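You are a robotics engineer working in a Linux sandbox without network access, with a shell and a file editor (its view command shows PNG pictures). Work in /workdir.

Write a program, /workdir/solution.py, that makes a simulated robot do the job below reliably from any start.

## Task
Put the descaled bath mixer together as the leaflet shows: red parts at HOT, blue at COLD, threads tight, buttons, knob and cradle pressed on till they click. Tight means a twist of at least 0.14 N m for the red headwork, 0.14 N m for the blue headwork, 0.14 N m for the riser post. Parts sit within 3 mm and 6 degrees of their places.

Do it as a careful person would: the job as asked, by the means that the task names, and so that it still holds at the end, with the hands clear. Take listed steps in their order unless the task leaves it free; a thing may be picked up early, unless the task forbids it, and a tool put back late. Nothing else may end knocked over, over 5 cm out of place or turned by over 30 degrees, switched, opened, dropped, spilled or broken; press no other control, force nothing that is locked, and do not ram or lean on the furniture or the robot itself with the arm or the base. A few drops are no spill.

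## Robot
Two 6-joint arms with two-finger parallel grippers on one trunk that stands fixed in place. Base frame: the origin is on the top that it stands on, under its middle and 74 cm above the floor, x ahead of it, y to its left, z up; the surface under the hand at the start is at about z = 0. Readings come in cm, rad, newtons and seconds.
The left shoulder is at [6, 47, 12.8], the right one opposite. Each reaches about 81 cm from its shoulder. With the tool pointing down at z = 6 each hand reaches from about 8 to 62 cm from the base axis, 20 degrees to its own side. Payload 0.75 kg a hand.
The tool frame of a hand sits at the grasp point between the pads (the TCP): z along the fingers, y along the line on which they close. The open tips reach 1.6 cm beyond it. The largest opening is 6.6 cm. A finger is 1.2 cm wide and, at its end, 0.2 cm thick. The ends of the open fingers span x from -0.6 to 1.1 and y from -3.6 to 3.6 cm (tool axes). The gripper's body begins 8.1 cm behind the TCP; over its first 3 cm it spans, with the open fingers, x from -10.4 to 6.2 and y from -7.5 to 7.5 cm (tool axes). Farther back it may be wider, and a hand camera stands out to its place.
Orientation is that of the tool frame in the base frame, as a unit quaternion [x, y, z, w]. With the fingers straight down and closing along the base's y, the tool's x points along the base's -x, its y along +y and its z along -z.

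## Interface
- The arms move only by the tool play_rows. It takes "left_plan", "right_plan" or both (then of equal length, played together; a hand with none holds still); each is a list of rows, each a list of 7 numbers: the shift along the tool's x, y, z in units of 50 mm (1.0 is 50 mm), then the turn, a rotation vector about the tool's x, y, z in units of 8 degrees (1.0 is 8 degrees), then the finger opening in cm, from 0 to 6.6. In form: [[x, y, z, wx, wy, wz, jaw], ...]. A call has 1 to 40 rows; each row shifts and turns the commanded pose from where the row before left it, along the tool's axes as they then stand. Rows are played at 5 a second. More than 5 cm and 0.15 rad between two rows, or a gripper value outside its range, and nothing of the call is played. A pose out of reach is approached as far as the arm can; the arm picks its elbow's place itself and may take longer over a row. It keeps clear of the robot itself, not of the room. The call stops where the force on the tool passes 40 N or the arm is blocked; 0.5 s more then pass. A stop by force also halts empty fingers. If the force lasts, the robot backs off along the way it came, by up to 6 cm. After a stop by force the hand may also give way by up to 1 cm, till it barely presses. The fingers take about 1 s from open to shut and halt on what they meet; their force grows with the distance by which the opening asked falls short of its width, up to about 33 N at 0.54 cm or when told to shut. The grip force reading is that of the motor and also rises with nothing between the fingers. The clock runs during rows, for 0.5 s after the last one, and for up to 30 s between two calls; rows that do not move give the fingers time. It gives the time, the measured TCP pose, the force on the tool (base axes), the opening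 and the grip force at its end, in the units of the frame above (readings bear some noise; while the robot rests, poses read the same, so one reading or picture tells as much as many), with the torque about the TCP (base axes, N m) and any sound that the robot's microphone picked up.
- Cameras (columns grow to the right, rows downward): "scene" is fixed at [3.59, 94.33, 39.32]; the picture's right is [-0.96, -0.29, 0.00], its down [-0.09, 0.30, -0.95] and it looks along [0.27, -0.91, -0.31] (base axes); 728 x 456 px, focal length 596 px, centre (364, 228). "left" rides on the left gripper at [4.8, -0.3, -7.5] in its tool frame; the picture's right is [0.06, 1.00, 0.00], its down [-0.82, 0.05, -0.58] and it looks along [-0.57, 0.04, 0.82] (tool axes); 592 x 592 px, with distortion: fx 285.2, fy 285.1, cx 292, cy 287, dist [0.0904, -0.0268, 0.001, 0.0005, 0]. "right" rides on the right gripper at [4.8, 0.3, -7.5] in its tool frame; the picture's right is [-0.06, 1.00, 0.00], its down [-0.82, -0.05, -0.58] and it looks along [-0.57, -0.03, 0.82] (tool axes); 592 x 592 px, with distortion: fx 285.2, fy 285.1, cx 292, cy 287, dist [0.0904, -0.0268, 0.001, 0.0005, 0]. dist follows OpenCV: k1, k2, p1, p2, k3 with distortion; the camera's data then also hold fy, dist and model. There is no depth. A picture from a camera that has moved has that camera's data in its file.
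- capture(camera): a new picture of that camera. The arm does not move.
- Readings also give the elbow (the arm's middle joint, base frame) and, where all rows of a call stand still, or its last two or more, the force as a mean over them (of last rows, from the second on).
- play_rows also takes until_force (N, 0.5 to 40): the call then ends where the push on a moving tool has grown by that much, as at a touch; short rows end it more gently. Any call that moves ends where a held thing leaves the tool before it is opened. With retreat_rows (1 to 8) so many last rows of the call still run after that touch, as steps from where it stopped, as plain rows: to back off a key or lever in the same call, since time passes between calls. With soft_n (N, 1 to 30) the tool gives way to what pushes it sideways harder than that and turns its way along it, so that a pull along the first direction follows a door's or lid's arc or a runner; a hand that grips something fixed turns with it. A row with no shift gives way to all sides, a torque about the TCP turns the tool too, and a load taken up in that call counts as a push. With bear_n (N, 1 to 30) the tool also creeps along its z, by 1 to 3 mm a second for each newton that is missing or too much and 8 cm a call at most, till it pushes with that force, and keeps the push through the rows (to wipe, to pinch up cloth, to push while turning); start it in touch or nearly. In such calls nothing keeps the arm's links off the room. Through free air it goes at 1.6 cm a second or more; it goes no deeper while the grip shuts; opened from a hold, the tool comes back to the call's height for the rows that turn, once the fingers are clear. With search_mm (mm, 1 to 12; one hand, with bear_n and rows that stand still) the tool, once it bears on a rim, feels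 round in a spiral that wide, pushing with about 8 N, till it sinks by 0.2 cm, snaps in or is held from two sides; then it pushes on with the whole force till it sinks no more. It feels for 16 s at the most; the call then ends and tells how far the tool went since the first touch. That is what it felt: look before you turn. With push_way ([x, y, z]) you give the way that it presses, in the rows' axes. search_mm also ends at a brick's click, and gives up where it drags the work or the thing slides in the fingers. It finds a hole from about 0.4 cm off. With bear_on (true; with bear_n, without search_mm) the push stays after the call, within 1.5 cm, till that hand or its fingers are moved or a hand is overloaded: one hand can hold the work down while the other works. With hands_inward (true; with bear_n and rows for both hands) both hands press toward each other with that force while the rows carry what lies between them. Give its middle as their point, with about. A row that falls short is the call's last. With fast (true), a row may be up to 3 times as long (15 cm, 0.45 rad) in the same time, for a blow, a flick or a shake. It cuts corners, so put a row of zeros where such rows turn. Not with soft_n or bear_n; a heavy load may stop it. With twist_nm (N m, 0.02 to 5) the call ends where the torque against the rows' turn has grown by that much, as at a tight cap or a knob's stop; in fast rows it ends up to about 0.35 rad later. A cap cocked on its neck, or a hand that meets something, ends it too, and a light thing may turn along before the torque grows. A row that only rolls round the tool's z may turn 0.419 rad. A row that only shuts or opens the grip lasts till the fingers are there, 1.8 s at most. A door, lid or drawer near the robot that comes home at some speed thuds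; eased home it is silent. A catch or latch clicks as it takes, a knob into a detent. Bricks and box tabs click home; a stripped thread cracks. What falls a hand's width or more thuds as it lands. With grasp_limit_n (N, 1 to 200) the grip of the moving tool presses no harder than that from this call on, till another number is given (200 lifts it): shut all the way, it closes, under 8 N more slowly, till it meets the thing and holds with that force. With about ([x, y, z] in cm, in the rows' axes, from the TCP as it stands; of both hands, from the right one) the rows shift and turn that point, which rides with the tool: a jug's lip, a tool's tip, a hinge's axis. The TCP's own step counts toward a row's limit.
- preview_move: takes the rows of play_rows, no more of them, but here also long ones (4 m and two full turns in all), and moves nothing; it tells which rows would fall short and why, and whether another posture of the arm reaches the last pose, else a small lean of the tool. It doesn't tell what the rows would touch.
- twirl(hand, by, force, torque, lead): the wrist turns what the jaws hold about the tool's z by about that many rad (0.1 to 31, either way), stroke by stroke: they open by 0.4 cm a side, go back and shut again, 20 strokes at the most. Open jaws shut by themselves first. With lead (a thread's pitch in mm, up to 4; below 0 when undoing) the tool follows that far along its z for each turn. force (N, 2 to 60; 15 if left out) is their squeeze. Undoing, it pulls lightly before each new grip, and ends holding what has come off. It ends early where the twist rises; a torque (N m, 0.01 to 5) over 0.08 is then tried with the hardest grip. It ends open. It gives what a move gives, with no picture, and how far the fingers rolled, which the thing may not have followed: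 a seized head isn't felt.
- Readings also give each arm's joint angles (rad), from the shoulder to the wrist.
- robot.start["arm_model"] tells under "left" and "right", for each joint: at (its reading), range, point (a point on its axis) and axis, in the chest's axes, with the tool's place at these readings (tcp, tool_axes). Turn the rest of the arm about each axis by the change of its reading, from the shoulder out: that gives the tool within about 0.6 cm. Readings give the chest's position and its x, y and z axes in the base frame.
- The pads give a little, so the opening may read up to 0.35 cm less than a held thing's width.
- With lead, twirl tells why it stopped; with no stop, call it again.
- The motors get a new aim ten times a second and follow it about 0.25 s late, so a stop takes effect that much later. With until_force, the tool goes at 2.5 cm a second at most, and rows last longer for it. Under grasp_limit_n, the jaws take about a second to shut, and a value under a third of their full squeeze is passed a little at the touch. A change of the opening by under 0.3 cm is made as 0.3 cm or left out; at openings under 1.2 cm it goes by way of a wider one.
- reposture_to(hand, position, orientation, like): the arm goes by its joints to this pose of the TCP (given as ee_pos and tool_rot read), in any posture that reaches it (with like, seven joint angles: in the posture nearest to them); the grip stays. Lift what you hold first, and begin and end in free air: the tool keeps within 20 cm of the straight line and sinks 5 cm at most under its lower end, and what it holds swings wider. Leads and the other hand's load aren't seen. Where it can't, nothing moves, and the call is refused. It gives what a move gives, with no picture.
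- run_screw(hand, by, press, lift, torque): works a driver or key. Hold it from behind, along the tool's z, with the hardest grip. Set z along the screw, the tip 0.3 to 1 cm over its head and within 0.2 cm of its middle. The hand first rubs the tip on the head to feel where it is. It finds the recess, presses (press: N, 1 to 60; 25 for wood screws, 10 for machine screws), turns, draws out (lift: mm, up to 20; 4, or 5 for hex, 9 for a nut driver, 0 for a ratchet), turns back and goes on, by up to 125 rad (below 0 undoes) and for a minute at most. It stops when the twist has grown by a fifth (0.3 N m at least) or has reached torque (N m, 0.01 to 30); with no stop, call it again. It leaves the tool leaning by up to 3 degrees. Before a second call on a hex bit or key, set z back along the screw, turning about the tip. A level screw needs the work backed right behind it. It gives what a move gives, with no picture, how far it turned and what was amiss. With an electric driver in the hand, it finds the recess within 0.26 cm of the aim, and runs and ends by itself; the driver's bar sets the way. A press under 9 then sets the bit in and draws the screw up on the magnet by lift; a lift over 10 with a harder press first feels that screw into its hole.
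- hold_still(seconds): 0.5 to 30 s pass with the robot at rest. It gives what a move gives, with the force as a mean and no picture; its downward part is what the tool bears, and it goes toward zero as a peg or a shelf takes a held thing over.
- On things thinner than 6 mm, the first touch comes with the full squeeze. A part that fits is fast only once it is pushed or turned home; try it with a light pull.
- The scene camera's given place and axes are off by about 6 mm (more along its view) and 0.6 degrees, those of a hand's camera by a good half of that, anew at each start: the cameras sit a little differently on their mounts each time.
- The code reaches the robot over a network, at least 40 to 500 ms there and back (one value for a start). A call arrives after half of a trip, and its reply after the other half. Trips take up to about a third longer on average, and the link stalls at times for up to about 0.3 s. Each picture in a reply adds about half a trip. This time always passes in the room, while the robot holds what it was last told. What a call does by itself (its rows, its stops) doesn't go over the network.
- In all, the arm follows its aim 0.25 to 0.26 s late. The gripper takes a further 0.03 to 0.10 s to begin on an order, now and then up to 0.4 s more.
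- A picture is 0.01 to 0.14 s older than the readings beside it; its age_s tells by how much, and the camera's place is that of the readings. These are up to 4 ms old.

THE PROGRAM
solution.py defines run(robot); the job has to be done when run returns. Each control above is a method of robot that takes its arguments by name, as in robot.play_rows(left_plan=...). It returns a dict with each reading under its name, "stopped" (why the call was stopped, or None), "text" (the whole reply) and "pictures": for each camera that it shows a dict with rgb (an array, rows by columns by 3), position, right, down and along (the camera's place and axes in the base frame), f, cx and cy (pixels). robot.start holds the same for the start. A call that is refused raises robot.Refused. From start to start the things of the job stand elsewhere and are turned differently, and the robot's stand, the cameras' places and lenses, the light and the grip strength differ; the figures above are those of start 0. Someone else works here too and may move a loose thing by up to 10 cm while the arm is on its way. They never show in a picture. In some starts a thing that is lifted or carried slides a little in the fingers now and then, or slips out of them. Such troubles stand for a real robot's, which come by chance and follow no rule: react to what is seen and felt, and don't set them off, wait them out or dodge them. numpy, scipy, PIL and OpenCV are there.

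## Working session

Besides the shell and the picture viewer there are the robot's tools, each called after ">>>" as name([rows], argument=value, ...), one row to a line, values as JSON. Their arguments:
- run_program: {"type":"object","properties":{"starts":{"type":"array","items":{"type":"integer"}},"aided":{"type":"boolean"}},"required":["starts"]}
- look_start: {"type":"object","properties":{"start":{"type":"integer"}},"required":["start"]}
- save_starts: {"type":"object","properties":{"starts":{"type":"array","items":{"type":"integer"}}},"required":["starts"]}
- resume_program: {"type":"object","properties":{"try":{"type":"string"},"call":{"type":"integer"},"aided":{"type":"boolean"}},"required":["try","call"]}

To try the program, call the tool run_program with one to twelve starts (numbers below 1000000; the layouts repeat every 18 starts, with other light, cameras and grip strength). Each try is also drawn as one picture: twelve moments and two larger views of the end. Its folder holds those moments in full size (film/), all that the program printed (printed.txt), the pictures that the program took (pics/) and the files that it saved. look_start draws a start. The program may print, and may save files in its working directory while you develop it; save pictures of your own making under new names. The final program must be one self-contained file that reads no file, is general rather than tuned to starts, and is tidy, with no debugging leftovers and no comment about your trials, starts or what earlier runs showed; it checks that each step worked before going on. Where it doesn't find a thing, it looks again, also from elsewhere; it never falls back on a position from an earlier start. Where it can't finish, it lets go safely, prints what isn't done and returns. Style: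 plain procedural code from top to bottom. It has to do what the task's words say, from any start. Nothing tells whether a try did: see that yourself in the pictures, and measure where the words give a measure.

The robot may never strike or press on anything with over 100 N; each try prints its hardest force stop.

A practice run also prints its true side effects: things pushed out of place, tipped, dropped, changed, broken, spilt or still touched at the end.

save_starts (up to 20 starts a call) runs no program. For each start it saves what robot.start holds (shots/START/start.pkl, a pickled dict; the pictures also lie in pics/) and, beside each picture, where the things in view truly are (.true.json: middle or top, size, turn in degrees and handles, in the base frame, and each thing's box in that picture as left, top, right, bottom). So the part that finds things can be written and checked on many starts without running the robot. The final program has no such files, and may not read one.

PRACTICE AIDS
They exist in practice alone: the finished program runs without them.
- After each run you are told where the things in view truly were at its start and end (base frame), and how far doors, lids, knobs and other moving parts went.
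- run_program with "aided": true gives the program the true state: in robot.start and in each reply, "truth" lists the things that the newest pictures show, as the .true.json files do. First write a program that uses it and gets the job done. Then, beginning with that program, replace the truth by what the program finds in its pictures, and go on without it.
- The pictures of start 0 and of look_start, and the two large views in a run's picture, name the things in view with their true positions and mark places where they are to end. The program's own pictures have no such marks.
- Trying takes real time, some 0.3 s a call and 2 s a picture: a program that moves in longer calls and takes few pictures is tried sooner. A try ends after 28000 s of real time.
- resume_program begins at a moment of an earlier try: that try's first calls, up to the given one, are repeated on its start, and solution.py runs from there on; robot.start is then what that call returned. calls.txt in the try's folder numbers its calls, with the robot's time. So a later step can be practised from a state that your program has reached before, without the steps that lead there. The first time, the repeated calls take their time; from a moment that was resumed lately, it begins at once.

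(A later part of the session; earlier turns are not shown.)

```bash
cd /workdir && cat src/p4_shapes.py && cat src/p8_see.py
```

```text
# ---------------------------------------------------------------- shapes
# A shape is a mesh of small quads.  A profile runs from the bottom, up the outside and into the bore,
# as rows of radius, height and the stuff of the band that follows.

BRASS, CHROME, RED, BLUE, WHITE, WOOD, MAT, BLACK, BORE = range(9)
MAT_TOP, BOARD_TOP = 0.8, 2.0


def circle(sides):
    turns = np.arange(sides) * 2 * np.pi / sides
    return np.c_[np.cos(turns), np.sin(turns)]


def polygon(corners, step):
    return np.vstack([np.linspace(a, b, int(norm(b - a) / step + 0.993), endpoint=False)
                      for a, b in zip(corners, np.roll(corners, -1, 0))])


def lathe(profile, pose=ORIGIN, outline=circle(24), step=0.4):
    rows = np.array([(*row, 0)[:3] for row in profile], float)
    size = vec(norm(outline).max(), 1)
    counts = (norm(np.diff(rows[:, :2], axis=0) * size) / step + 0.993).astype(int)
    fine = np.vstack([np.linspace(a, b, n, endpoint=False) for a, b, n in zip(rows, rows[1:], counts)] + [rows[-1]])
    stuff = np.repeat(rows[:-1, 2], counts).astype(int)
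    grid = carry(pose, np.dstack([fine[:, None, :1] * outline, np.repeat(fine[:, 1:2], len(outline), 1)]))
    beside = np.roll(grid, -1, 1)
    quads = np.stack([grid[:-1], beside[:-1], beside[1:], grid[1:]], 2).reshape(-1, 4, 3)
    faces = np.arange(len(quads)).reshape(len(stuff), -1)
    ends = np.vstack([np.stack(pair, 2).reshape(-1, 2, 3) for pair in ((grid[1:-1], beside[1:-1]), (grid[:-1], grid[1:]))])
    sides = np.vstack([np.stack(pair, 2).reshape(-1, 2) for pair in ((faces[:-1], faces[1:]), (np.roll(faces, 1, 1), faces))])
    normals = unit(np.cross(quads[:, 2] - quads[:, 0], quads[:, 3] - quads[:, 1]))
    stuff = np.repeat(stuff, len(outline))
    bent = (normals[sides[:, 0]] * normals[sides[:, 1]]).sum(1) < 0.72
    return {"quads": quads, "normals": normals, "stuff": stuff, "ends": ends, "sides": sides,
            "crisp": bent & (stuff[sides[:, 0]] < BLACK) | (stuff[sides[:, 0]] != stuff[sides[:, 1]])}


def along(start, way):
    return vec(*start), swing(UP, unit(vec(*way)))


def tube(points, radius, sides=16):
    points = np.array(points, float)
    return [lathe([(radius, 0, CHROME), (radius, norm(b - a))], along(a, b - a), circle(sides))
            for a, b in zip(points, points[1:])]


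def block(low, high, stuff, step):
    (x0, y0, z0), (x1, y1, z1) = low, high
    corners = np.array([(1, 1), (-1, 1), (-1, -1), (1, -1)]) * vec(x1 - x0, y1 - y0) / 2
    return lathe([(0, z0, stuff), (1, z0, stuff), (1, z1, stuff), (0, z1)], (vec(x0 + x1, y0 + y1, 0) / 2, EYE),
                 polygon(corners, step), 2 * step)


def moved(shape, pose):
    return dict(shape, quads=carry(pose, shape["quads"]), ends=carry(pose, shape["ends"]),
                normals=shape["normals"] @ pose[1].T)


def joined(*shapes):
    firsts = np.cumsum([0] + [len(shape["quads"]) for shape in shapes])
    whole = {key: np.concatenate([shape[key] for shape in shapes]) for key in ("quads", "normals", "stuff", "ends", "crisp")}
    whole["sides"] = np.vstack([shape["sides"] + first for shape, first in zip(shapes, firsts)])
    quads = whole["quads"]
    whole["centres"] = quads.mean(1)
    outside = whole["centres"] + 0.7 * whole["normals"]
    whole["open"] = (cKDTree(whole["centres"]).query(outside)[0] > 0.5) | (whole["stuff"] == BLACK)
    whole["slab"] = (whole["stuff"] == (MAT if MAT in whole["stuff"] else WOOD))
    whole["areas"] = norm(np.cross(quads[:, 2] - quads[:, 0], quads[:, 3] - quads[:, 1])) / 2
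    return whole


def copies(shapes, count):
    return [moved(shape, (np.zeros(3), rot_z(2 * np.pi * k / count))) for k in range(count) for shape in shapes]


def jumper_shape():
    return joined(lathe([(0, 0, BLACK), (0.9, 0, BLACK), (0.9, 0.3, BRASS), (0.91, 0.5, BRASS), (0.31, 0.5, BRASS),
                         (0.31, 2.88, BRASS), (0.21, 3.0, BRASS), (0, 3.0)]))


def piston_shape():
    return joined(lathe([(0, 0, BRASS), (0.69, 0, BRASS), (0.815, 0.13, BRASS), (0.815, 0.43, BLACK), (0.815, 0.78, BRASS),
                         (0.815, 2.42, BLACK), (0.815, 2.77, BRASS), (0.815, 3.07, BRASS), (0.69, 3.2, BRASS), (0, 3.2)]))


def headwork_shape(colour):
    return joined(
        lathe([(0.38, 0.5, BORE), (0.38, 0, BRASS), (0.92, 0, BRASS), (1.0, 0.8)]),
        lathe([(0.6, 0.8, BRASS), (1.5, 0.8, BRASS), (1.5, 2.0, BRASS), (0.6, 2.0)], ORIGIN, polygon(circle(6), 0.3)),
        lathe([(0.88, 2.0, BRASS), (0.92, 2.2, colour), (0.92, 3.12, colour), (0.4, 3.12, BRASS), (0.4, 6.72, BRASS),
               (0.3, 6.8, BRASS), (0, 6.8)]))


def shroud_shape():
    return joined(lathe([(1.0, 2.7, BORE), (1.85, 1.3, BORE), (1.9, 0, CHROME), (2.06, 0, CHROME), (1.97, 0.9, CHROME),
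                         (1.9, 1.7, CHROME), (1.54, 2.46, CHROME), (1.0, 3.1, CHROME), (0.48, 3.1, BLACK), (0.48, 2.8, BLACK),
                         (0, 2.8)]))


def handle_shape():
    spoke = lathe([(0.34, 0.9, CHROME), (0.32, 1.78, CHROME), (0.52, 2.3, CHROME), (0.55, 2.5, CHROME), (0.28, 2.8, CHROME),
                   (0, 2.8)], along((0, 0, 1.2), (1, 0, 0)), circle(12))
    hub = lathe([(0, 0.5, BLACK), (0.44, 0.5, BLACK), (0.44, 0, CHROME), (0.95, 0, CHROME), (1.08, 1.6, CHROME),
                 (0.96, 2.0, CHROME), (0.44, 2.0, BLACK), (0.44, 1.5, BLACK), (0, 1.5)])
    return joined(hub, *copies([spoke], 4))


def button_shape(colour):
    return joined(lathe([(0, 0.5, BORE), (0.42, 0.5, BORE), (0.42, 0, CHROME), (1.04, 0, CHROME), (1.04, 0.44, colour),
                         (1.05, 1.1, colour), (0.92, 1.4, colour), (0, 1.4)]))


def knob_shape():
    return joined(lathe([(0, 0.8, BORE), (0.35, 0.8, BORE), (0.35, 0, WHITE), (1.0, 0, WHITE), (1.07, 1.72, WHITE),
                         (0.82, 2.2, WHITE), (0, 2.2)]))


def riser_shape():
    return joined(lathe([(0, 0.9, BORE), (1.3, 0.9, BORE), (1.3, 0, CHROME), (1.78, 0, CHROME), (1.78, 1.2, CHROME),
                         (1.6, 1.45, CHROME), (1.32, 2.2, CHROME), (0.7, 3.2, CHROME), (0.7, 8.4, CHROME), (0.9, 8.85, CHROME),
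                         (0.9, 9.5, CHROME), (0.4, 9.5, BRASS), (0.4, 10.6, BRASS), (0.3, 10.7, BRASS), (0, 10.7)]))


def cradle_shape():
    prong = [(0, 1.8), (0.95, 1.85), (1.48, 2.3), (1.48, 3.55), (2.02, 4.47)]
    forks = [piece for side in (-1, 1) for piece in tube([(3.8, side * y, z) for y, z in prong], 0.28, 10)]
    hub = lathe([(0.42, 0.5, BORE), (0.42, 0, CHROME), (0.9, 0, CHROME), (0.9, 1.78, CHROME), (0.7, 2.0, CHROME), (0, 2.0)])
    return joined(hub, *copies(forks + [block((0.6, -0.42, 1.7), (3.6, 0.42, 2.0), CHROME, 0.3)], 2))


def handset_shape():
    """The grip lies along x, and the head hangs at its -x end."""
    grip = lathe([(0.63, -7.6, CHROME), (0.63, -5.7, CHROME), (1.12, -5.7, CHROME), (1.28, -5.3, CHROME), (1.1, -4.95, WHITE),
                  (1.1, 5.9, CHROME), (1.28, 6.25, CHROME), (1.12, 6.64, CHROME), (0.8, 6.64, BRASS), (0.8, 8.15, BRASS),
                  (0, 8.15)], along((0, 0, 0), (1, 0, 0)))
    head = lathe([(0, -3.4, CHROME), (2.5, -3.4, CHROME), (2.62, -2.95, CHROME), (1.23, -2.25, CHROME), (0.68, -1.5, CHROME),
                  (0.63, -1.1)], (vec(-9.1, 0, 0), EYE))
    return joined(grip, head, *tube([(-7.6, 0, 0), (-8.65, 0, -0.15), (-9.1, 0, -1.1)], 0.63))


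def mixer_shape():
    """COLD is at +x and the spout points to -y."""
    port = lathe([(2.6, 2, CHROME), (2.6, 2.35, CHROME), (1.35, 3.15, CHROME), (1.35, 4.15, CHROME), (2.05, 5.7, CHROME),
                  (2.05, 8.47, CHROME), (1.06, 8.47, BORE), (1.06, 6, BORE), (0, 6)], (vec(9, 0, 0), EYE))
    centre = lathe([(1.2, 4.2, CHROME), (1.96, 4.8, CHROME), (1.96, 8.27, CHROME), (1.23, 8.27, BRASS), (1.23, 9.08, BRASS),
                    (0.94, 9.08, BORE), (0.94, 7, BORE), (0, 7)])
    pin = lathe([(0.8, 7, CHROME), (0.8, 8.1, CHROME), (0.29, 8.1, BRASS), (0.29, 9.2, BRASS), (0, 9.2)],
                (vec(0, -5.6, 0), EYE), circle(16))
    spout = tube([(0, -1.8, 5.7), (0, -6.7, 6.3), (0, -8.1, 6.0), (0, -8.85, 4.55)], 1.05)
    board = block((-13.5, -7.68, 0), (13.5, 5.3, BOARD_TOP), WOOD, 1)
    return joined(centre, pin, board, *spout, *copies([port] + tube([(2, 0, 5.74), (7, 0, 5.74)], 1.1), 2))


def mat_shape(width, *fittings):
    return joined(block((-10.5, -width / 2, 0), (10.5, width / 2, MAT_TOP), MAT, 1), *fittings)


def pegged_mat_shape():
    return mat_shape(20, *[lathe([(0.3, 0.8, WOOD), (0.3, 2, WOOD), (0, 2)], (vec(7.5, y, 0), EYE), circle(8))
                           for y in (-1.5, 5.5)])


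def blocked_mat_shape():
    return mat_shape(24, *[block((5.5, y - 0.4, 0.8), (9.5, y + 0.4, 4.3), WOOD, 0.5) for y in (-5.8, 1.9)])


# ---------------------------------------------------------------- keeping track of things

def set_on_ground(thing):
    """Lets a thing that is seen at the ground touch it; tells whether it stands upright there, and makes that exact."""
    position, R = thing["pose"]
    floor = ground_height(position) * (thing["kind"] not in SLABS)
    if angle(R[:, 2], UP) < 0.1 and abs(position[2] - floor) < 0.25:
        thing["pose"] = np.r_[position[:2], floor], levelled(R)
        return True
    corners = carry(thing["pose"], thing["shape"]["quads"][:, 0])
    least, most = [(corners[:, 2] - ground_height(corners, margin)).min() for margin in (0.3, -0.3)]
    if thing["kind"] not in SLABS and least < 0.35 and most > -0.5:
        thing["pose"] = shifted(thing["pose"], -np.clip(0, least, most) * UP)
    return False


def spread_about(pose, point, spread):
    """The covariance of a pose that shifts and turns by about this much round a point."""
    A = lever(pose[0] - point)
    return A @ np.diag(np.square(spread)) @ A.T


def near(thing, distance):
    """The other things that come this close to one."""
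    middle = middle_of(thing)
    return [other for other in all_but(thing) if other["kind"] in KINDS and norm(points_of(other) - middle).min() < distance]


def held_pose(hand):
    return chain(tool(hand), inverse(ARM[hand]["grip"]))


def outline_support(view, shape, pose):
    """How much of a shape's outline shows in a picture, and how much of it is found; edges that coincide count once."""
    _, middles, across, lengths = outline_points(view, shape, pose)
    if len(middles) < 8:
        return 0.0, 0.0
    peaks, apart = edge_peaks(view["rgb"], middles, across, 4), middles[:, None] - middles
    abreast = abs((apart[..., ::-1] * vec(1, -1) * across[:, None]).sum(-1)) <= np.maximum(lengths[:, None], lengths) / 2
    close = np.exp(-0.5 * ((apart * across[:, None]).sum(-1) / 2.5) ** 2)
    worth = np.minimum(lengths, 8) / 8 / (abreast * close).sum(1)
    trust = np.mean([weigh_peaks(*peaks, 0 * lengths, np.full(len(lengths), width))[1] for width in (0.7, 1.2)], 0)
    return worth.sum(), worth @ trust


def sight_held(hand, view):
    """Fits the held part to a picture, in the tool's frame, and blanks it out there.  It may have slid or swung."""
    arm = ARM[hand]
    inside = dict(view, clear=clear_pixels(view), camera=camera_mount(hand))
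    shape, pose = arm["held"]["shape"], inverse(arm["grip"])

    def slid(shift, turn, spread, reaches):
        start = shifted(turned_about(pose, PAD, rot_y(turn)), shift)
        return fit(shape, start, [inside], spread_about(start, PAD, spread), reaches)[0]

    def merit(seen):
        shown, found = outline_support(inside, shape, seen)
        change = min(norm(carry(seen, local(pose, PAD)) - PAD) / 0.5 + abs(gap(seen, pose)[4]) / 0.3, 2)
        doubt = (0.03 * (seen is not fits[0]) + 0.035 * change) * (1 + 12 / expected)
        return found / max(shown, expected) * colour_match(dict(arm["held"], pose=seen), [inside]) - doubt

    firm, loose = (0.12, 0.03, 0.1, 0.015, 0.06, 0.05), (0.25, 0.03, 0.25, 0.03, 0.15, 0.08)
    shifts, down = vec((0, 0, 0), (0.3, 0, 0), (-0.3, 0, 0), (0, 0, 0.35), (0, 0, -0.35)), unit(-tool(hand)[1][2] * vec(1, 0, 1))
    turns = np.arange(-2, 3) * min(0.2, 0.3 / norm(carry(pose, shape["centres"]) - PAD).max())
    fits = [slid(0, 0, firm, (0.36, 0.15, 0.08))]
    fits += [slid(shift, turn, firm, (0.25, 0.12, 0.08)) for shift, turn in product(shifts, turns)]
    fits += [slid(shift, turn, loose, (0.6, 0.3, 0.15, 0.08)) for shift, turn in product(2 * shifts, (0, -0.35, 0.35))]
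    fits += [slid(drop * down, 0, loose, (0.4, 0.2, 0.08)) for drop in (1.1, 1.6, 2.1, 2.6)]
    expected = max(outline_support(inside, shape, fits[0])[0], 1)
    seen = max(fits, key=merit)
    dbg("held", gap(seen, pose) * vec(10, 10, 10, 57, 57, 57), vec(merit(seen), merit(fits[0]), expected), [k for k, f in enumerate(fits) if f is seen])  #DEV
    show(inside, dict(arm["held"], pose=seen), "held")  #DEV
    arm["grip"] = inverse(seen)
    view["clear"] = inside["clear"] & (draw(inside, shape, seen)[0] == 0)


def sight_mixer(view, anew=True):
    """Fits the mixer to a picture; where it is not about where it was, it is looked for."""
    thing = mixer()
    view, before = behind(view, near(thing, 12)), thing["pose"]
    if len(outline_points(view, thing["shape"], before)[0]) < 40:
        return
    prior = (before[0] * vec(1, 1, 0), levelled(before[1])) if anew else before
    ahead = carry(view["camera"], 12 * UP)
    spread = spread_about(prior, ahead, vec(0.25, 0.25, 0.12, 0.004, 0.004, 0.01) * (1 if anew else 0.4))
    pose, edges = fit(thing["shape"], prior, [view], spread, (0.5, 0.2, 0.08) if anew else (0.25, 0.12, 0.08), shake=0.005)
    if edges < 0.5:
        spread = spread_about(prior, ahead, (1, 1, 0.12, 0.004, 0.004, 0.08))
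        wide = fit(thing["shape"], prior, [view], spread, (1.5, 0.8, 0.4, 0.2, 0.08), shake=0.005)
        pose, edges = wide if wide[1] > edges + 0.05 else (pose, edges)
    dbg("mixer", gap(pose, before) * vec(10, 10, 10, 57, 57, 57), edges)  #DEV
    show(view, dict(thing, pose=pose), "mixer")  #DEV
    if edges < (0.33 if thing.pop("just found", False) else 0.42):
        thing["lost"] = True
        raise Setback("the mixer is not where it was")
    thing["pose"] = pose


def sight_part(thing, view, guesses, spread):
    """Fits a loose part to a picture from each of these poses; where none suits, it is looked for."""
    view = behind(view, near(thing, 6))
    seen = likeliest(settle(dict(thing, pose=pose), [view], spread, (1.6 * spread[0], 0.2, 0.1)) for pose in guesses)
    dbg("part", thing["kind"], gap(seen["pose"], guesses[0]) * vec(10, 10, 10, 57, 57, 57), np.array(seen["detail"]))  #DEV
    show(view, seen, "part")  #DEV
    if max(seen["match"], seen["edges"] - 0.2) < (0.3 if thing.pop("just found", False) else 0.41):
        thing["lost"] = True
        raise Setback(f"the {thing['kind']} is not where it was")
    thing["pose"] = seen["pose"]


def sight_loose(thing, view):
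    tilt = 0.01 if set_on_ground(thing) else min(0.06, 0.25 / size_of(thing))
    sight_part(thing, view, [thing["pose"]], [0.3, 0.3, 0.08, tilt, tilt, 0.1])


def look_from(hand, choices):
    """Takes a picture from the first of each list of tool poses that the arm reaches with room to spare."""
    work_with(hand)
    views, tree, held = [], solid(all_but(ARM[hand]["held"])), ARM[hand]["held"]
    for poses in choices:
        for lift, pose in product((0, 4, 8, -3), poses):
            pose = shifted(pose, lift * UP)
            if strain(hand, pose) < np.inf and crowding([pose, shifted(pose, (-9 if held else -3) * UP)], OPEN, tree) < 0.1:
                travel(hand, pose, None if held else OPEN)
                views.append(look(hand))
                if held:
                    sight_held(hand, views[-1])
                break
    return views


def free_hands():
    """The hands that can look round: the one that holds a part, or else both."""
    return [hand for hand in HANDS if ARM[hand]["held"]] or HANDS


def look_round(spot):
    """Pictures of a spot from four sides."""
    hand = min(free_hands(), key=lambda hand: norm(spot - ARM[hand]["shoulder"]))
    way, above = spot - ARM[hand]["shoulder"], max(27 - spot[2], 16)
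    stances = (0.38, 0), (0.66, 0.25), (0.95, 0.5), (1.3, 0.75), (0.1, -0.2)
    return look_from(hand, [[camera_at(hand, spot + above * (rot_z(yaw) @ vec(-back, 0, 1)), yaw, lean)
                             for yaw, (back, lean) in product(np.arctan2(way[1], way[0]) + np.radians(sides), stances)]
                            for sides in ((-75, -50), (-20,), (20,), (75, 50))])


def look_all_over():
    """Pictures of the whole table, from other places each time."""
    JOB["searches"] += 1
    shift = rot_z(2.4 * JOB["searches"]) @ vec(4, 0, -2)
    return [view for hand in free_hands() for view in look_from(hand, [[shifted(pose, shift)] for pose in survey_poses(hand)])]


def lined_up(views):
    """The views, with their cameras so placed that they agree on where the mixer is."""
    cameras = []
    for view in views:
        sight_mixer(view)
        cameras.append(chain(inverse(mixer()["pose"]), view["camera"]))
    return [dict(view, camera=chain(mixer()["pose"], camera)) for view, camera in zip(views, cameras)]


def lookalikes(thing, views, low, high, least=0.42):
    """A list of what looks most like a thing in a part of the table; empty where nothing does."""
    THINGS[:] = all_but(thing)
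    found = [] if not views or find([thing["kind"]], views, low, high, least) else [THINGS.pop()]
    THINGS.append(thing)
    return found


def find_again(thing):
    """Looks for a thing round where it was last known, then all over the table."""
    kind, spot, (position, R) = thing["kind"], middle_of(thing), thing["pose"]
    on_mixer = position[2] > 6 and norm((position - mixer()["pose"][0])[:2]) < 12
    views = lined_up(look_round(spot)) if on_mixer else look_round(spot)
    hidden = [behind(view, near(thing, 6)) for view in views]
    tilt, drops = (0.01, [0]) if kind == "mixer" else (0.25, np.arange(0, min(spot[2], 4), 0.7))
    spins = np.arange(0.2, 2 * np.pi / KINDS[kind][1], 0.2) if on_mixer and KINDS[kind][1] else []
    leans = [k * min(0.35, 1.5 / size_of(thing)) * np.r_[way, 0] for k in (1, 2) for way in circle(6) if kind != "mixer"]
    guesses = [dict(thing, pose=(position - drop * UP, R)) for drop in drops]
    guesses += [dict(thing, pose=(position, R @ rot_z(spin))) for spin in spins]
    guesses += [dict(thing, pose=turned_about(thing["pose"], spot, rot(lean)), doubt=0.03) for lean in leans]
    seen = likeliest(settle(guess, hidden, [0.6] * 3 + [tilt, tilt, 0.2], (0.7, 0.35, 0.15)) for guess in guesses)
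    seen = right_way_round(seen, hidden)
    dbg("AGAIN", kind, len(views), seen["pose"][0] - thing["pose"][0], np.array(seen["detail"]))  #DEV
    reach = (14 if seen["match"] < 0.52 else 3) + norm(points_of(thing) - spot).max()
    seen = likeliest([seen] + lookalikes(thing, views, spot[:2] - reach, spot[:2] + reach, 0.48))
    if seen["match"] < 0.42:
        seen = likeliest([seen] + lookalikes(thing, views + look_all_over(), *TABLE))
    dbg("FOUND", kind, middle_of(seen), np.degrees(angle(seen["pose"][1][:, 2], UP)), seen["match"])  #DEV
    if seen["match"] < 0.42 and kind != "mixer":
        THINGS[:] = all_but(thing)
        return
    for other in [other for other in THINGS if kind == "mixer" and other["pose"][0][2] > 6]:
        other["pose"] = chain(seen["pose"], chain(inverse(thing["pose"]), other["pose"]))
    thing.update({"pose": seen["pose"], "lost": seen["match"] < 0.42, "just found": True})
    set_on_ground(thing)


def survey():
    """Calibrates the arms and finds the things on the table; tells whether the mixer is among them."""
    views = []
    for shift in (vec(0, 0, 0), vec(-3, 2, 2)):
        for hand in HANDS:
            work_with(hand)
            for pose in survey_poses(hand):
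                follow(hand, joint_line(hand, ARM[hand]["q"], solve(hand, shifted(pose, shift))), OPEN, rest=0)
                views.append(look(hand))
        support = calibrate(views)
        dbg("support", support)  #DEV
        for hand in HANDS:
            learn_table_colour(hand, [view for view in views if view["hand"] == hand])
        THINGS.clear()
        if np.median(support) > 30 and not find(SLABS, views, *TABLE):
            break
    if not any(thing["kind"] == "mixer" for thing in THINGS):
        return False
    level_world(views)
    find_leaflet()
    foot = joined(lathe([(10.5, 0, BLACK), (9, 7, BLACK), (5, 8, BLACK), (5, 17, BLACK), (0, 17)], ORIGIN, circle(48), 1))
    THINGS.extend({"kind": "arm", "shape": foot, "pose": (ARM[hand]["shoulder"] * vec(1, 1, 0), EYE)} for hand in HANDS)
    missing = find({tuple(step["place"]): step["kind"] for step in STEPS}.values(), views, *TABLE)
    dbg("missing", missing)  #DEV
    if missing:
        find(missing, views + look_all_over(), *TABLE)
    for thing in THINGS:
        set_on_ground(thing)
    return True
```

```bash
cd /workdir && cat src/p1_arm.py src/p2_motion.py; cat lg.sh; cat lib.py | head -60
```

```text
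"""Puts the bath mixer together with two arms and their hand cameras.

Lengths are in cm and angles in rad.  A pose is a pair (position, rotation matrix).
"""
from functools import lru_cache
from itertools import product

import cv2
import numpy as np
from scipy.linalg import block_diag
from scipy.spatial import cKDTree
from scipy.spatial.transform import Rotation

HANDS = ("left", "right")
OPEN = 6.6
UP = np.array([0.0, 0.0, 1.0])
EYE = np.eye(3)
DOWN = np.diag([-1.0, 1.0, -1.0])
ORIGIN = (np.zeros(3), EYE)
ARM = {hand: {} for hand in HANDS}
JOB = {"level": ORIGIN, "tried": [], "clicks": 0, "turns": 0, "searches": 0, "fitted": {}}


class Setback(Exception):
    """Something did not go as planned; the step goes on from how things then stand."""


# ---------------------------------------------------------------- geometry

def vec(*values):
    return np.array(values, float)


def norm(v):
    return np.linalg.norm(v, axis=-1)


def unit(v):
    return v / np.maximum(norm(v), 1e-12)[..., None]


def rot_x(a):
    c, s = np.cos(a), np.sin(a)
    return np.array([[1, 0, 0], [0, c, -s], [0, s, c]])


def rot_y(a):
    c, s = np.cos(a), np.sin(a)
    return np.array([[c, 0, s], [0, 1, 0], [-s, 0, c]])


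def rot_z(a):
    c, s = np.cos(a), np.sin(a)
    return np.array([[c, -s, 0], [s, c, 0], [0, 0, 1]])


def rot(v):
    return cv2.Rodrigues(np.array(v, float))[0]


def rotvec(R):
    return Rotation.from_matrix(R).as_rotvec()


def swing(a, b):
    """The shortest rotation that takes direction a to direction b."""
    axis = np.cross(a, b)
    if norm(axis) < 1e-9:
        return EYE if a @ b > 0 else rot(np.pi * unit(np.cross(a, vec(0.6, 0.7, 0.4))))
    return rot(unit(axis) * np.arctan2(norm(axis), a @ b))


def levelled(R):
    return swing(R[:, 2], UP) @ R


def angle(a, b):
    return np.arctan2(norm(np.cross(a, b)), a @ b)


def chain(a, b):
    return a[0] + a[1] @ b[0], a[1] @ b[1]


def inverse(a):
    return -a[1].T @ a[0], a[1].T


def carry(pose, points):
    return points @ pose[1].T + pose[0]


def local(pose, points):
    return (points - pose[0]) @ pose[1]


def shifted(pose, by):
    return pose[0] + by, pose[1]


def turned_about(pose, point, R):
    return chain((point - R @ point, R), pose)


def nudged(pose, step):
    return pose[0] + step[:3], rot(step[3:]) @ pose[1]


def gap(a, b):
    """The shift and the turn that lead from pose b to pose a."""
    return np.r_[a[0] - b[0], rotvec(a[1] @ b[1].T)]


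def lever(r):
    """Maps a shift and a turn about some point to those about a point r away from it."""
    A = np.eye(6)
    A[:3, 3:] = np.cross(EYE, r).T
    return A


# ---------------------------------------------------------------- the arms' kinematics

def read_arm_model(start):
    for hand in HANDS:
        model = start["arm_model"][hand]
        used = [j for j in range(7) if any(model["axis"][j])]
        frame, points, signs = ORIGIN, [], []
        for j, way in zip(used, (2, 1, 1, 2, 1, 2)):
            point, axis = vec(*model["point"][j]), unit(vec(*model["axis"][j]))
            points.append(carry(frame, point))
            signs.append(np.sign(frame[1][way] @ axis))
            back = rot(-axis * model["at"][j])
            frame = chain(frame, (point - back @ point, back))
        limits = np.array(model["range"])[used]
        ARM[hand].update(
            shoulder=vec(*start["chest position"]) + points[1], upper=(points[2] - points[1]) * vec(1, 0, 1),
            fore=norm(points[4] - points[2]), hand=norm(carry(frame, vec(*model["tcp"])) - points[4]),
            used=used, signs=vec(*signs), low=limits[:, 0], high=limits[:, 1],
            cal=np.zeros(24), play=np.zeros(6), finger_shift=np.zeros(3))


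def links(hand, q):
    """The tool's pose, and each joint's axis and a point on it."""
    arm = ARM[hand]
    waist = rot_z(q[0])
    elbow = arm["shoulder"] + waist @ rot_y(q[1]) @ arm["upper"]
    fore = waist @ rot_y(q[1] + q[2]) @ rot_z(q[3])
    wrist = elbow + arm["fore"] * fore[:, 2]
    R = fore @ rot_y(q[4]) @ rot_z(q[5])
    axes = np.array([UP, waist[:, 1], waist[:, 1], fore[:, 2], fore[:, 1], R[:, 2]])
    points = np.array([arm["shoulder"], arm["shoulder"], elbow, wrist, wrist, wrist])
    return (wrist + arm["hand"] * R[:, 2], R), axes, points


def forward(hand, q):
    return links(hand, q)[0]


def jacobian(hand, q, point=None):
    pose, axes, points = links(hand, q)
    return np.vstack([np.cross(axes, (pose[0] if point is None else point) - points).T, axes.T])


def solve(hand, pose):
    """The joint angles for a tool pose, elbow up; None when it is too far."""
    arm = ARM[hand]
    w = pose[0] - arm["hand"] * pose[1][:, 2] - arm["shoulder"]
    upper, fore = norm(arm["upper"]), arm["fore"]
    c = (w @ w - upper ** 2 - fore ** 2) / (2 * upper * fore)
    if abs(c) > 1:
        return None
    bend, crank = np.arccos(c), np.arctan2(arm["upper"][0], arm["upper"][2])
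    waist = np.arctan2(w[1], w[0])
    lift = np.arctan2(np.hypot(w[0], w[1]), w[2]) - np.arctan2(fore * np.sin(bend), upper + fore * c)
    M = (rot_z(waist) @ rot_y(lift + bend)).T @ pose[1]
    return vec(waist, lift - crank, bend + crank, np.arctan2(M[1, 2], M[0, 2]),
               np.arccos(np.clip(M[2, 2], -1, 1)), np.arctan2(M[2, 1], -M[2, 0]))


def weight_torques(hand, q):
    """Roughly what the arm's own weight loads each joint with, in N m."""
    pose, axes, points = links(hand, q)
    spots = np.array([0.3 * points[1] + 0.7 * points[2], 0.65 * points[2] + 0.35 * points[3],
                      0.15 * points[2] + 0.85 * points[3], carry(pose, vec(0, 0, -15)), carry(pose, vec(-1, 0, -10))])
    kilos = np.triu(np.ones((6, 5)), -1) * vec(0.8, 0.3, 0.4, 0.1, 0.6)
    moments = kilos @ spots - kilos.sum(1)[:, None] * points
    return 0.0981 * (moments[:, 0] * axes[:, 1] - moments[:, 1] * axes[:, 0])


def joint_error(hand, q, play):
    """How far the joints truly are from their readings: offset, sag under weight, and backlash."""
    cal = ARM[hand]["cal"]
    return cal[:6] + cal[6:12] * weight_torques(hand, q) + cal[12:18] * play


def true_tool(hand, q, play):
    return chain(JOB["level"], forward(hand, q + joint_error(hand, q, play)))


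def camera_mount(hand):
    arm = ARM[hand]
    return nudged(arm["mount"], arm["cal"][18:])


# ---------------------------------------------------------------- moving the arms
# The joints are soft and have friction: a joint only follows once its command is a band's width
# ahead of it.  "lag" is how far each command is ahead, and every move makes up for it.

STIFFNESS = vec(43, 265, 227, 10.4, 37, 10.4)


def friction(hand, q):
    """The middle and the half width of the band by which each command may lead its joint."""
    load = weight_torques(hand, q)
    return (vec(0, -2.9 * load[1], 0, 22 * load[3], 5 * load[4], 0) / 1000,
            vec(1.7, 8.5 + 1.7 * abs(load[1]), 5.5, 1.8, 3.0, 3.5) / 1000)


def take_readings(reply):
    for hand in HANDS:
        arm = ARM[hand]
        q = solve(hand, read_pose(hand, reply))
        joints = vec(*reply[hand + "_joint angles"])[arm["used"]] * arm["signs"]
        q = joints if q is None or abs(q - joints).max() > 0.02 else q
        arm["play"] = np.clip(arm["play"] + (q - arm.get("q", q)) / 0.003, -1, 1)
        arm.update(q=q, opening=reply[hand + "_opening"], force=vec(*reply[hand + "_ft_force"]),
                   torque=vec(*reply[hand + "_torque"]))
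    JOB["clicks"] += any(sound in str(reply.get("heard")) for sound in ("snap", "click"))
    reply.get("heard") and dbg("HEARD", reply["heard"])  #DEV


def tool(hand):
    """Where the tool truly is."""
    return true_tool(hand, ARM[hand]["q"], ARM[hand]["play"])


def joints_for(hand, pose):
    """The joint readings at which the tool truly is at this pose."""
    q = solve(hand, chain(inverse(JOB["level"]), pose))
    if q is None:
        return None
    return q - joint_error(hand, q - ARM[hand]["cal"][:6], ARM[hand]["play"])


def send(hand, aims, jaw=None, **options):
    """Plays a row for each commanded set of joint angles."""
    arm = ARM[hand]
    arm["jaw"] = arm["jaw"] if jaw is None else float(np.clip(jaw, 0, OPEN))
    last = commanded(hand)
    pose, rows = forward(hand, last), []
    for aim in aims:
        whole = gap(forward(hand, aim), pose)
        count = int(max(norm(whole[:3]) / 4.0, norm(whole[3:]) / 0.125)) + 1
        if abs(aim - last)[:5].max() < 1e-9:
            count = int(abs(aim - last)[5] / 0.3) + 1
        for k in range(1, count + 1):
            new = forward(hand, last + (aim - last) * k / count)
            step = chain(inverse(pose), new)
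            rows.append([*map(float, np.r_[step[0] / 5, np.degrees(rotvec(step[1])) / 8]), arm["jaw"]])
            pose = new
        last = aim
    for k in range(0, len(rows), 40):
        try:
            reply = JOB["robot"].play_rows(**{hand + "_plan": rows[k:k + 40]}, **options)
        except JOB["robot"].Refused as refusal:
            raise Setback(f"a move was refused: {refusal}")
        take_readings(reply)
        arm["lag"] = np.zeros(6) if reply["stopped"] else last - arm["q"] - friction(hand, arm["q"])[0]
        reply["stopped"] and dbg("stopped", reply["stopped"])  #DEV
        if reply["stopped"] and options:
            return False
        if reply["stopped"] or arm["held"] and arm["opening"] < arm["squeezed"] / 2:
            raise Setback(reply["stopped"] or "the part slipped out")
    return True


def follow(hand, path, jaw=None, rest=1, free=True):
    """Takes the joints through a list of readings, making up for their friction."""
    arm = ARM[hand]
    at, aims = arm["q"].copy(), []
    side = np.clip(arm["lag"] / friction(hand, at)[1], -1, 1)
    driven = np.zeros(6, bool)
    for q in path:
        moves = abs(q - at) > 0.0006
        side, at, driven = np.where(moves, np.sign(q - at), side), np.where(moves, q, at), driven | moves
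        middle, band = friction(hand, at)
        aims.append(at + middle + side * band)
    start = arm["q"]
    send(hand, aims + aims[-1:] * rest, jaw)
    dbg("follow", hand, np.round(1000 * (arm["q"] - start)), np.round(1000 * (arm["q"] - at), 1), level=2)  #DEV
    if free:
        went = driven & (abs(arm["q"] - start) > 0.0012) | (abs(arm["lag"]) > band) & (abs(arm["lag"]) < band + 0.02)
        arm["lag"] = np.where(went, np.where(driven, side, np.sign(arm["lag"])) * band, arm["lag"])


def joint_line(hand, start, end):
    count = 1
    while True:
        path = [start + (end - start) * k / count for k in range(count + 1)]
        poses = [forward(hand, q) for q in path]
        steps = np.array([gap(a, b) for a, b in zip(poses, poses[1:])])
        over = max(norm(steps[:, :3]).max() / 3.2, norm(steps[:, 3:]).max() / 0.11)
        if over <= 1:
            return path[1:]
        count = max(count + 1, int(count * over))


def straight_line(hand, start, end, step=1.5):
    """Joint readings along a straight line between two true poses; None where it leaves the arm's reach."""
    whole = gap(end, start)
    count = int(max(norm(whole[:3]) / step, norm(whole[3:]) / 0.08)) + 1
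    path = [joints_for(hand, nudged(start, whole * k / count)) for k in range(1, count + 1)]
    return None if any(q is None for q in path) else path


def commanded(hand):
    return ARM[hand]["q"] + friction(hand, ARM[hand]["q"])[0] + ARM[hand]["lag"]


def slide(hand, pose, step=1.0, **manner):
    """Moves the tool straight to a pose; tells by how much it misses it."""
    path = straight_line(hand, tool(hand), pose, step)
    if path is None:
        raise Setback("a pose is out of reach")
    follow(hand, path, **manner)
    return tool(hand)[0] - pose[0]


def rise(hand, height):
    """Lifts the tool straight up, or from the shoulder where the arm does not reach that far."""
    q = ARM[hand]["q"]
    for straight in (height, height / 2, height / 4, 0):
        pose = shifted(tool(hand), straight * UP) if ARM[hand]["held"] else backed_off(tool(hand), straight)
        if strain(hand, pose) < np.inf or not straight:
            path = straight_line(hand, tool(hand), pose) or [q]
            swung = joint_line(hand, path[-1], path[-1] - vec(0, (height - straight) / 45, 0, 0, 0, 0))
            return follow(hand, path + swung)


def push(hand, force, point):
    """Leans on what the tool touches at a point, by leading the joints as far as that force bends them."""
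    q = ARM[hand]["q"]
    middle, band = friction(hand, q)
    torques = jacobian(hand, q, point + forward(hand, q)[0] - tool(hand)[0])[:3].T @ force / 100
    start, end = commanded(hand), q + middle + torques / STIFFNESS + band / 2 * np.tanh(torques / STIFFNESS / band)
    send(hand, [start + (end - start) * min(k / 4, 1) for k in range(1, 7)])


def relax(hand):
    """Takes the load off what the tool touches."""
    send(hand, [commanded(hand) - ARM[hand]["lag"]])


def set_jaw(hand, opening):
    send(hand, [commanded(hand)] * 2, opening)


def look(hand):
    reply = JOB["robot"].capture(camera=hand)
    view = make_view(hand, reply["pictures"][hand], ARM[hand]["opening"])
    stash("view", tag="look" if THINGS else "survey", hand=hand, q=view["q"], play=view["play"], jaw=view["jaw"], grip=ARM[hand].get("grip"), held=ARM[hand]["held"] and ARM[hand]["held"]["kind"], things=[(t["kind"], t["pose"]) for t in THINGS], cal={h: ARM[h]["cal"] for h in HANDS}, level=JOB["level"])  #DEV
    return view


def begin(robot):
    JOB["robot"] = robot
    read_arm_model(robot.start)
    take_readings(robot.start)
    for hand in HANDS:
        read_camera(hand, robot.start)
        ARM[hand].update(lag=np.zeros(6), jaw=min(OPEN, ARM[hand]["opening"]), held=None)


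def camera_at(hand, place, yaw, lean=0.0, side=0.0):
    """The tool pose with the camera at a place, looking toward yaw, leaning up and sideways."""
    R = rot_z(yaw) @ rot_y(-lean) @ rot_x(side) @ DOWN
    return place - R @ ARM[hand]["mount"][0], R
#!/bin/bash
# lg.sh RUN [pattern]  -> filtered log
grep -v "^  " runs/$1/dbg.txt | sed -E 's/ \/ (left|right) joints allow a turn about the tool.s z of: \[[^]]*\]//; s/(left|right) joints allow a turn about the tool.s z of: \[[^]]*\]( \/ )?//' | grep -v "SAYS $" | grep -E "${2:-.}" | cut -c1-${3:-220}
"""dev: load the src modules into one namespace, plus helpers for old recordings"""
import os
os.environ.setdefault('OMP_NUM_THREADS','1'); os.environ.setdefault('OPENBLAS_NUM_THREADS','1')
import glob,pickle,sys,time
def dbg(*a,**k): pass
for _f in sorted(glob.glob('/workdir/src/p*.py')): exec(compile(open(_f).read(),_f,'exec'))
np.set_printoptions(precision=2,suppress=True,linewidth=170); cv2.setNumThreads(1)
from mont import mont
deg=np.degrees; rad=np.radians
if 'clear_pixels' not in globals():
    def clear_pixels(v):
        m=ARM[v['hand']]['inside'].astype(np.uint8)
        cv2.fillPoly(m,[np.array([[0,235],[205,205],[205,250],[60,592],[0,592]]),np.array([[592,235],[378,205],[378,250],[510,592],[592,592]])],0); return m>0
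def load_old(run):
    st=pickle.load(open(f'/workdir/shots/{run.split("start")[1]}/start.pkl','rb')); read_arm_model(st)
    for h in HANDS: read_camera(h,st); ARM[h].pop('mount_seen',None)
    V=[]; prev={}
    for d in pickle.load(open(f'/workdir/runs/{run}/log.pkl','rb')):
        h=d['h']
        if d['kind']=='play':
            q=solve(h,read_pose(h,d))
            if h in prev: ARM[h]['play']=np.clip(ARM[h]['play']+(q-prev[h])/0.004,-1,1)
            prev[h]=q
        else:
            pic=dict(d['cam'],rgb=cv2.imread(f'/workdir/runs/{run}/'+d['file'])[:,:,::-1].copy())
            v=make_view(h,pic,6.6); v['thing']=d.get('thing'); v['truth']=d.get('truth'); v['name']=run[4:]+' '+d['file'][2:5]; V.append(v)
    return V
def load_cal(run):
    V=load_old(run); cal,cams=pickle.load(open(f'/workdir/runs/{run}/cal.pkl','rb'))
    for h in HANDS: ARM[h]['cal']=cal[h]
    for v,c in zip(V,cams): v['camera']=c
    return V
def records(run):
    out=[]
    with open(f'/workdir/runs/{run}/rec.pkl','rb') as f:
        while True:
            try: out.append(pickle.load(f))
            except EOFError: return out
def stashes(run):
    out=[]
    with open(f'/workdir/runs/{run}/stash.pkl','rb') as f:
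        while True:
            try: out.append(pickle.load(f))
            except EOFError: return out
def with_rgb(run,d):
    d=dict(d,pictures={c:dict(p,rgb=cv2.imread(f'/workdir/runs/{run}/'+p['file'])[:,:,::-1].copy()) for c,p in d['pictures'].items()}); return d
def boot(run):
    R=records(run); st=with_rgb(run,R[0][3]); read_arm_model(st)
    for h in HANDS: ARM[h].pop('mount_seen',None); ARM[h].pop('q',None); read_camera(h,st)
    return R
def load_views(run,tags=None):
    R={r[0]:r for r in boot(run)}; V=[]
    for n,kind,k in stashes(run):
        if kind=='view' and (tags is None or k['tag'] in tags):
            h=k['hand']; ARM[h]['play']=k['play']; v=make_view(h,with_rgb(run,R[n][3])['pictures'][h],k['jaw'])
            v.update(tag=k['tag'],n=n,name=run[4:]+' %d'%n,meta=k); V.append(v)
    return V
def bgr(v): return v['rgb'][:,:,::-1].copy()
import json
def truth(s):
```

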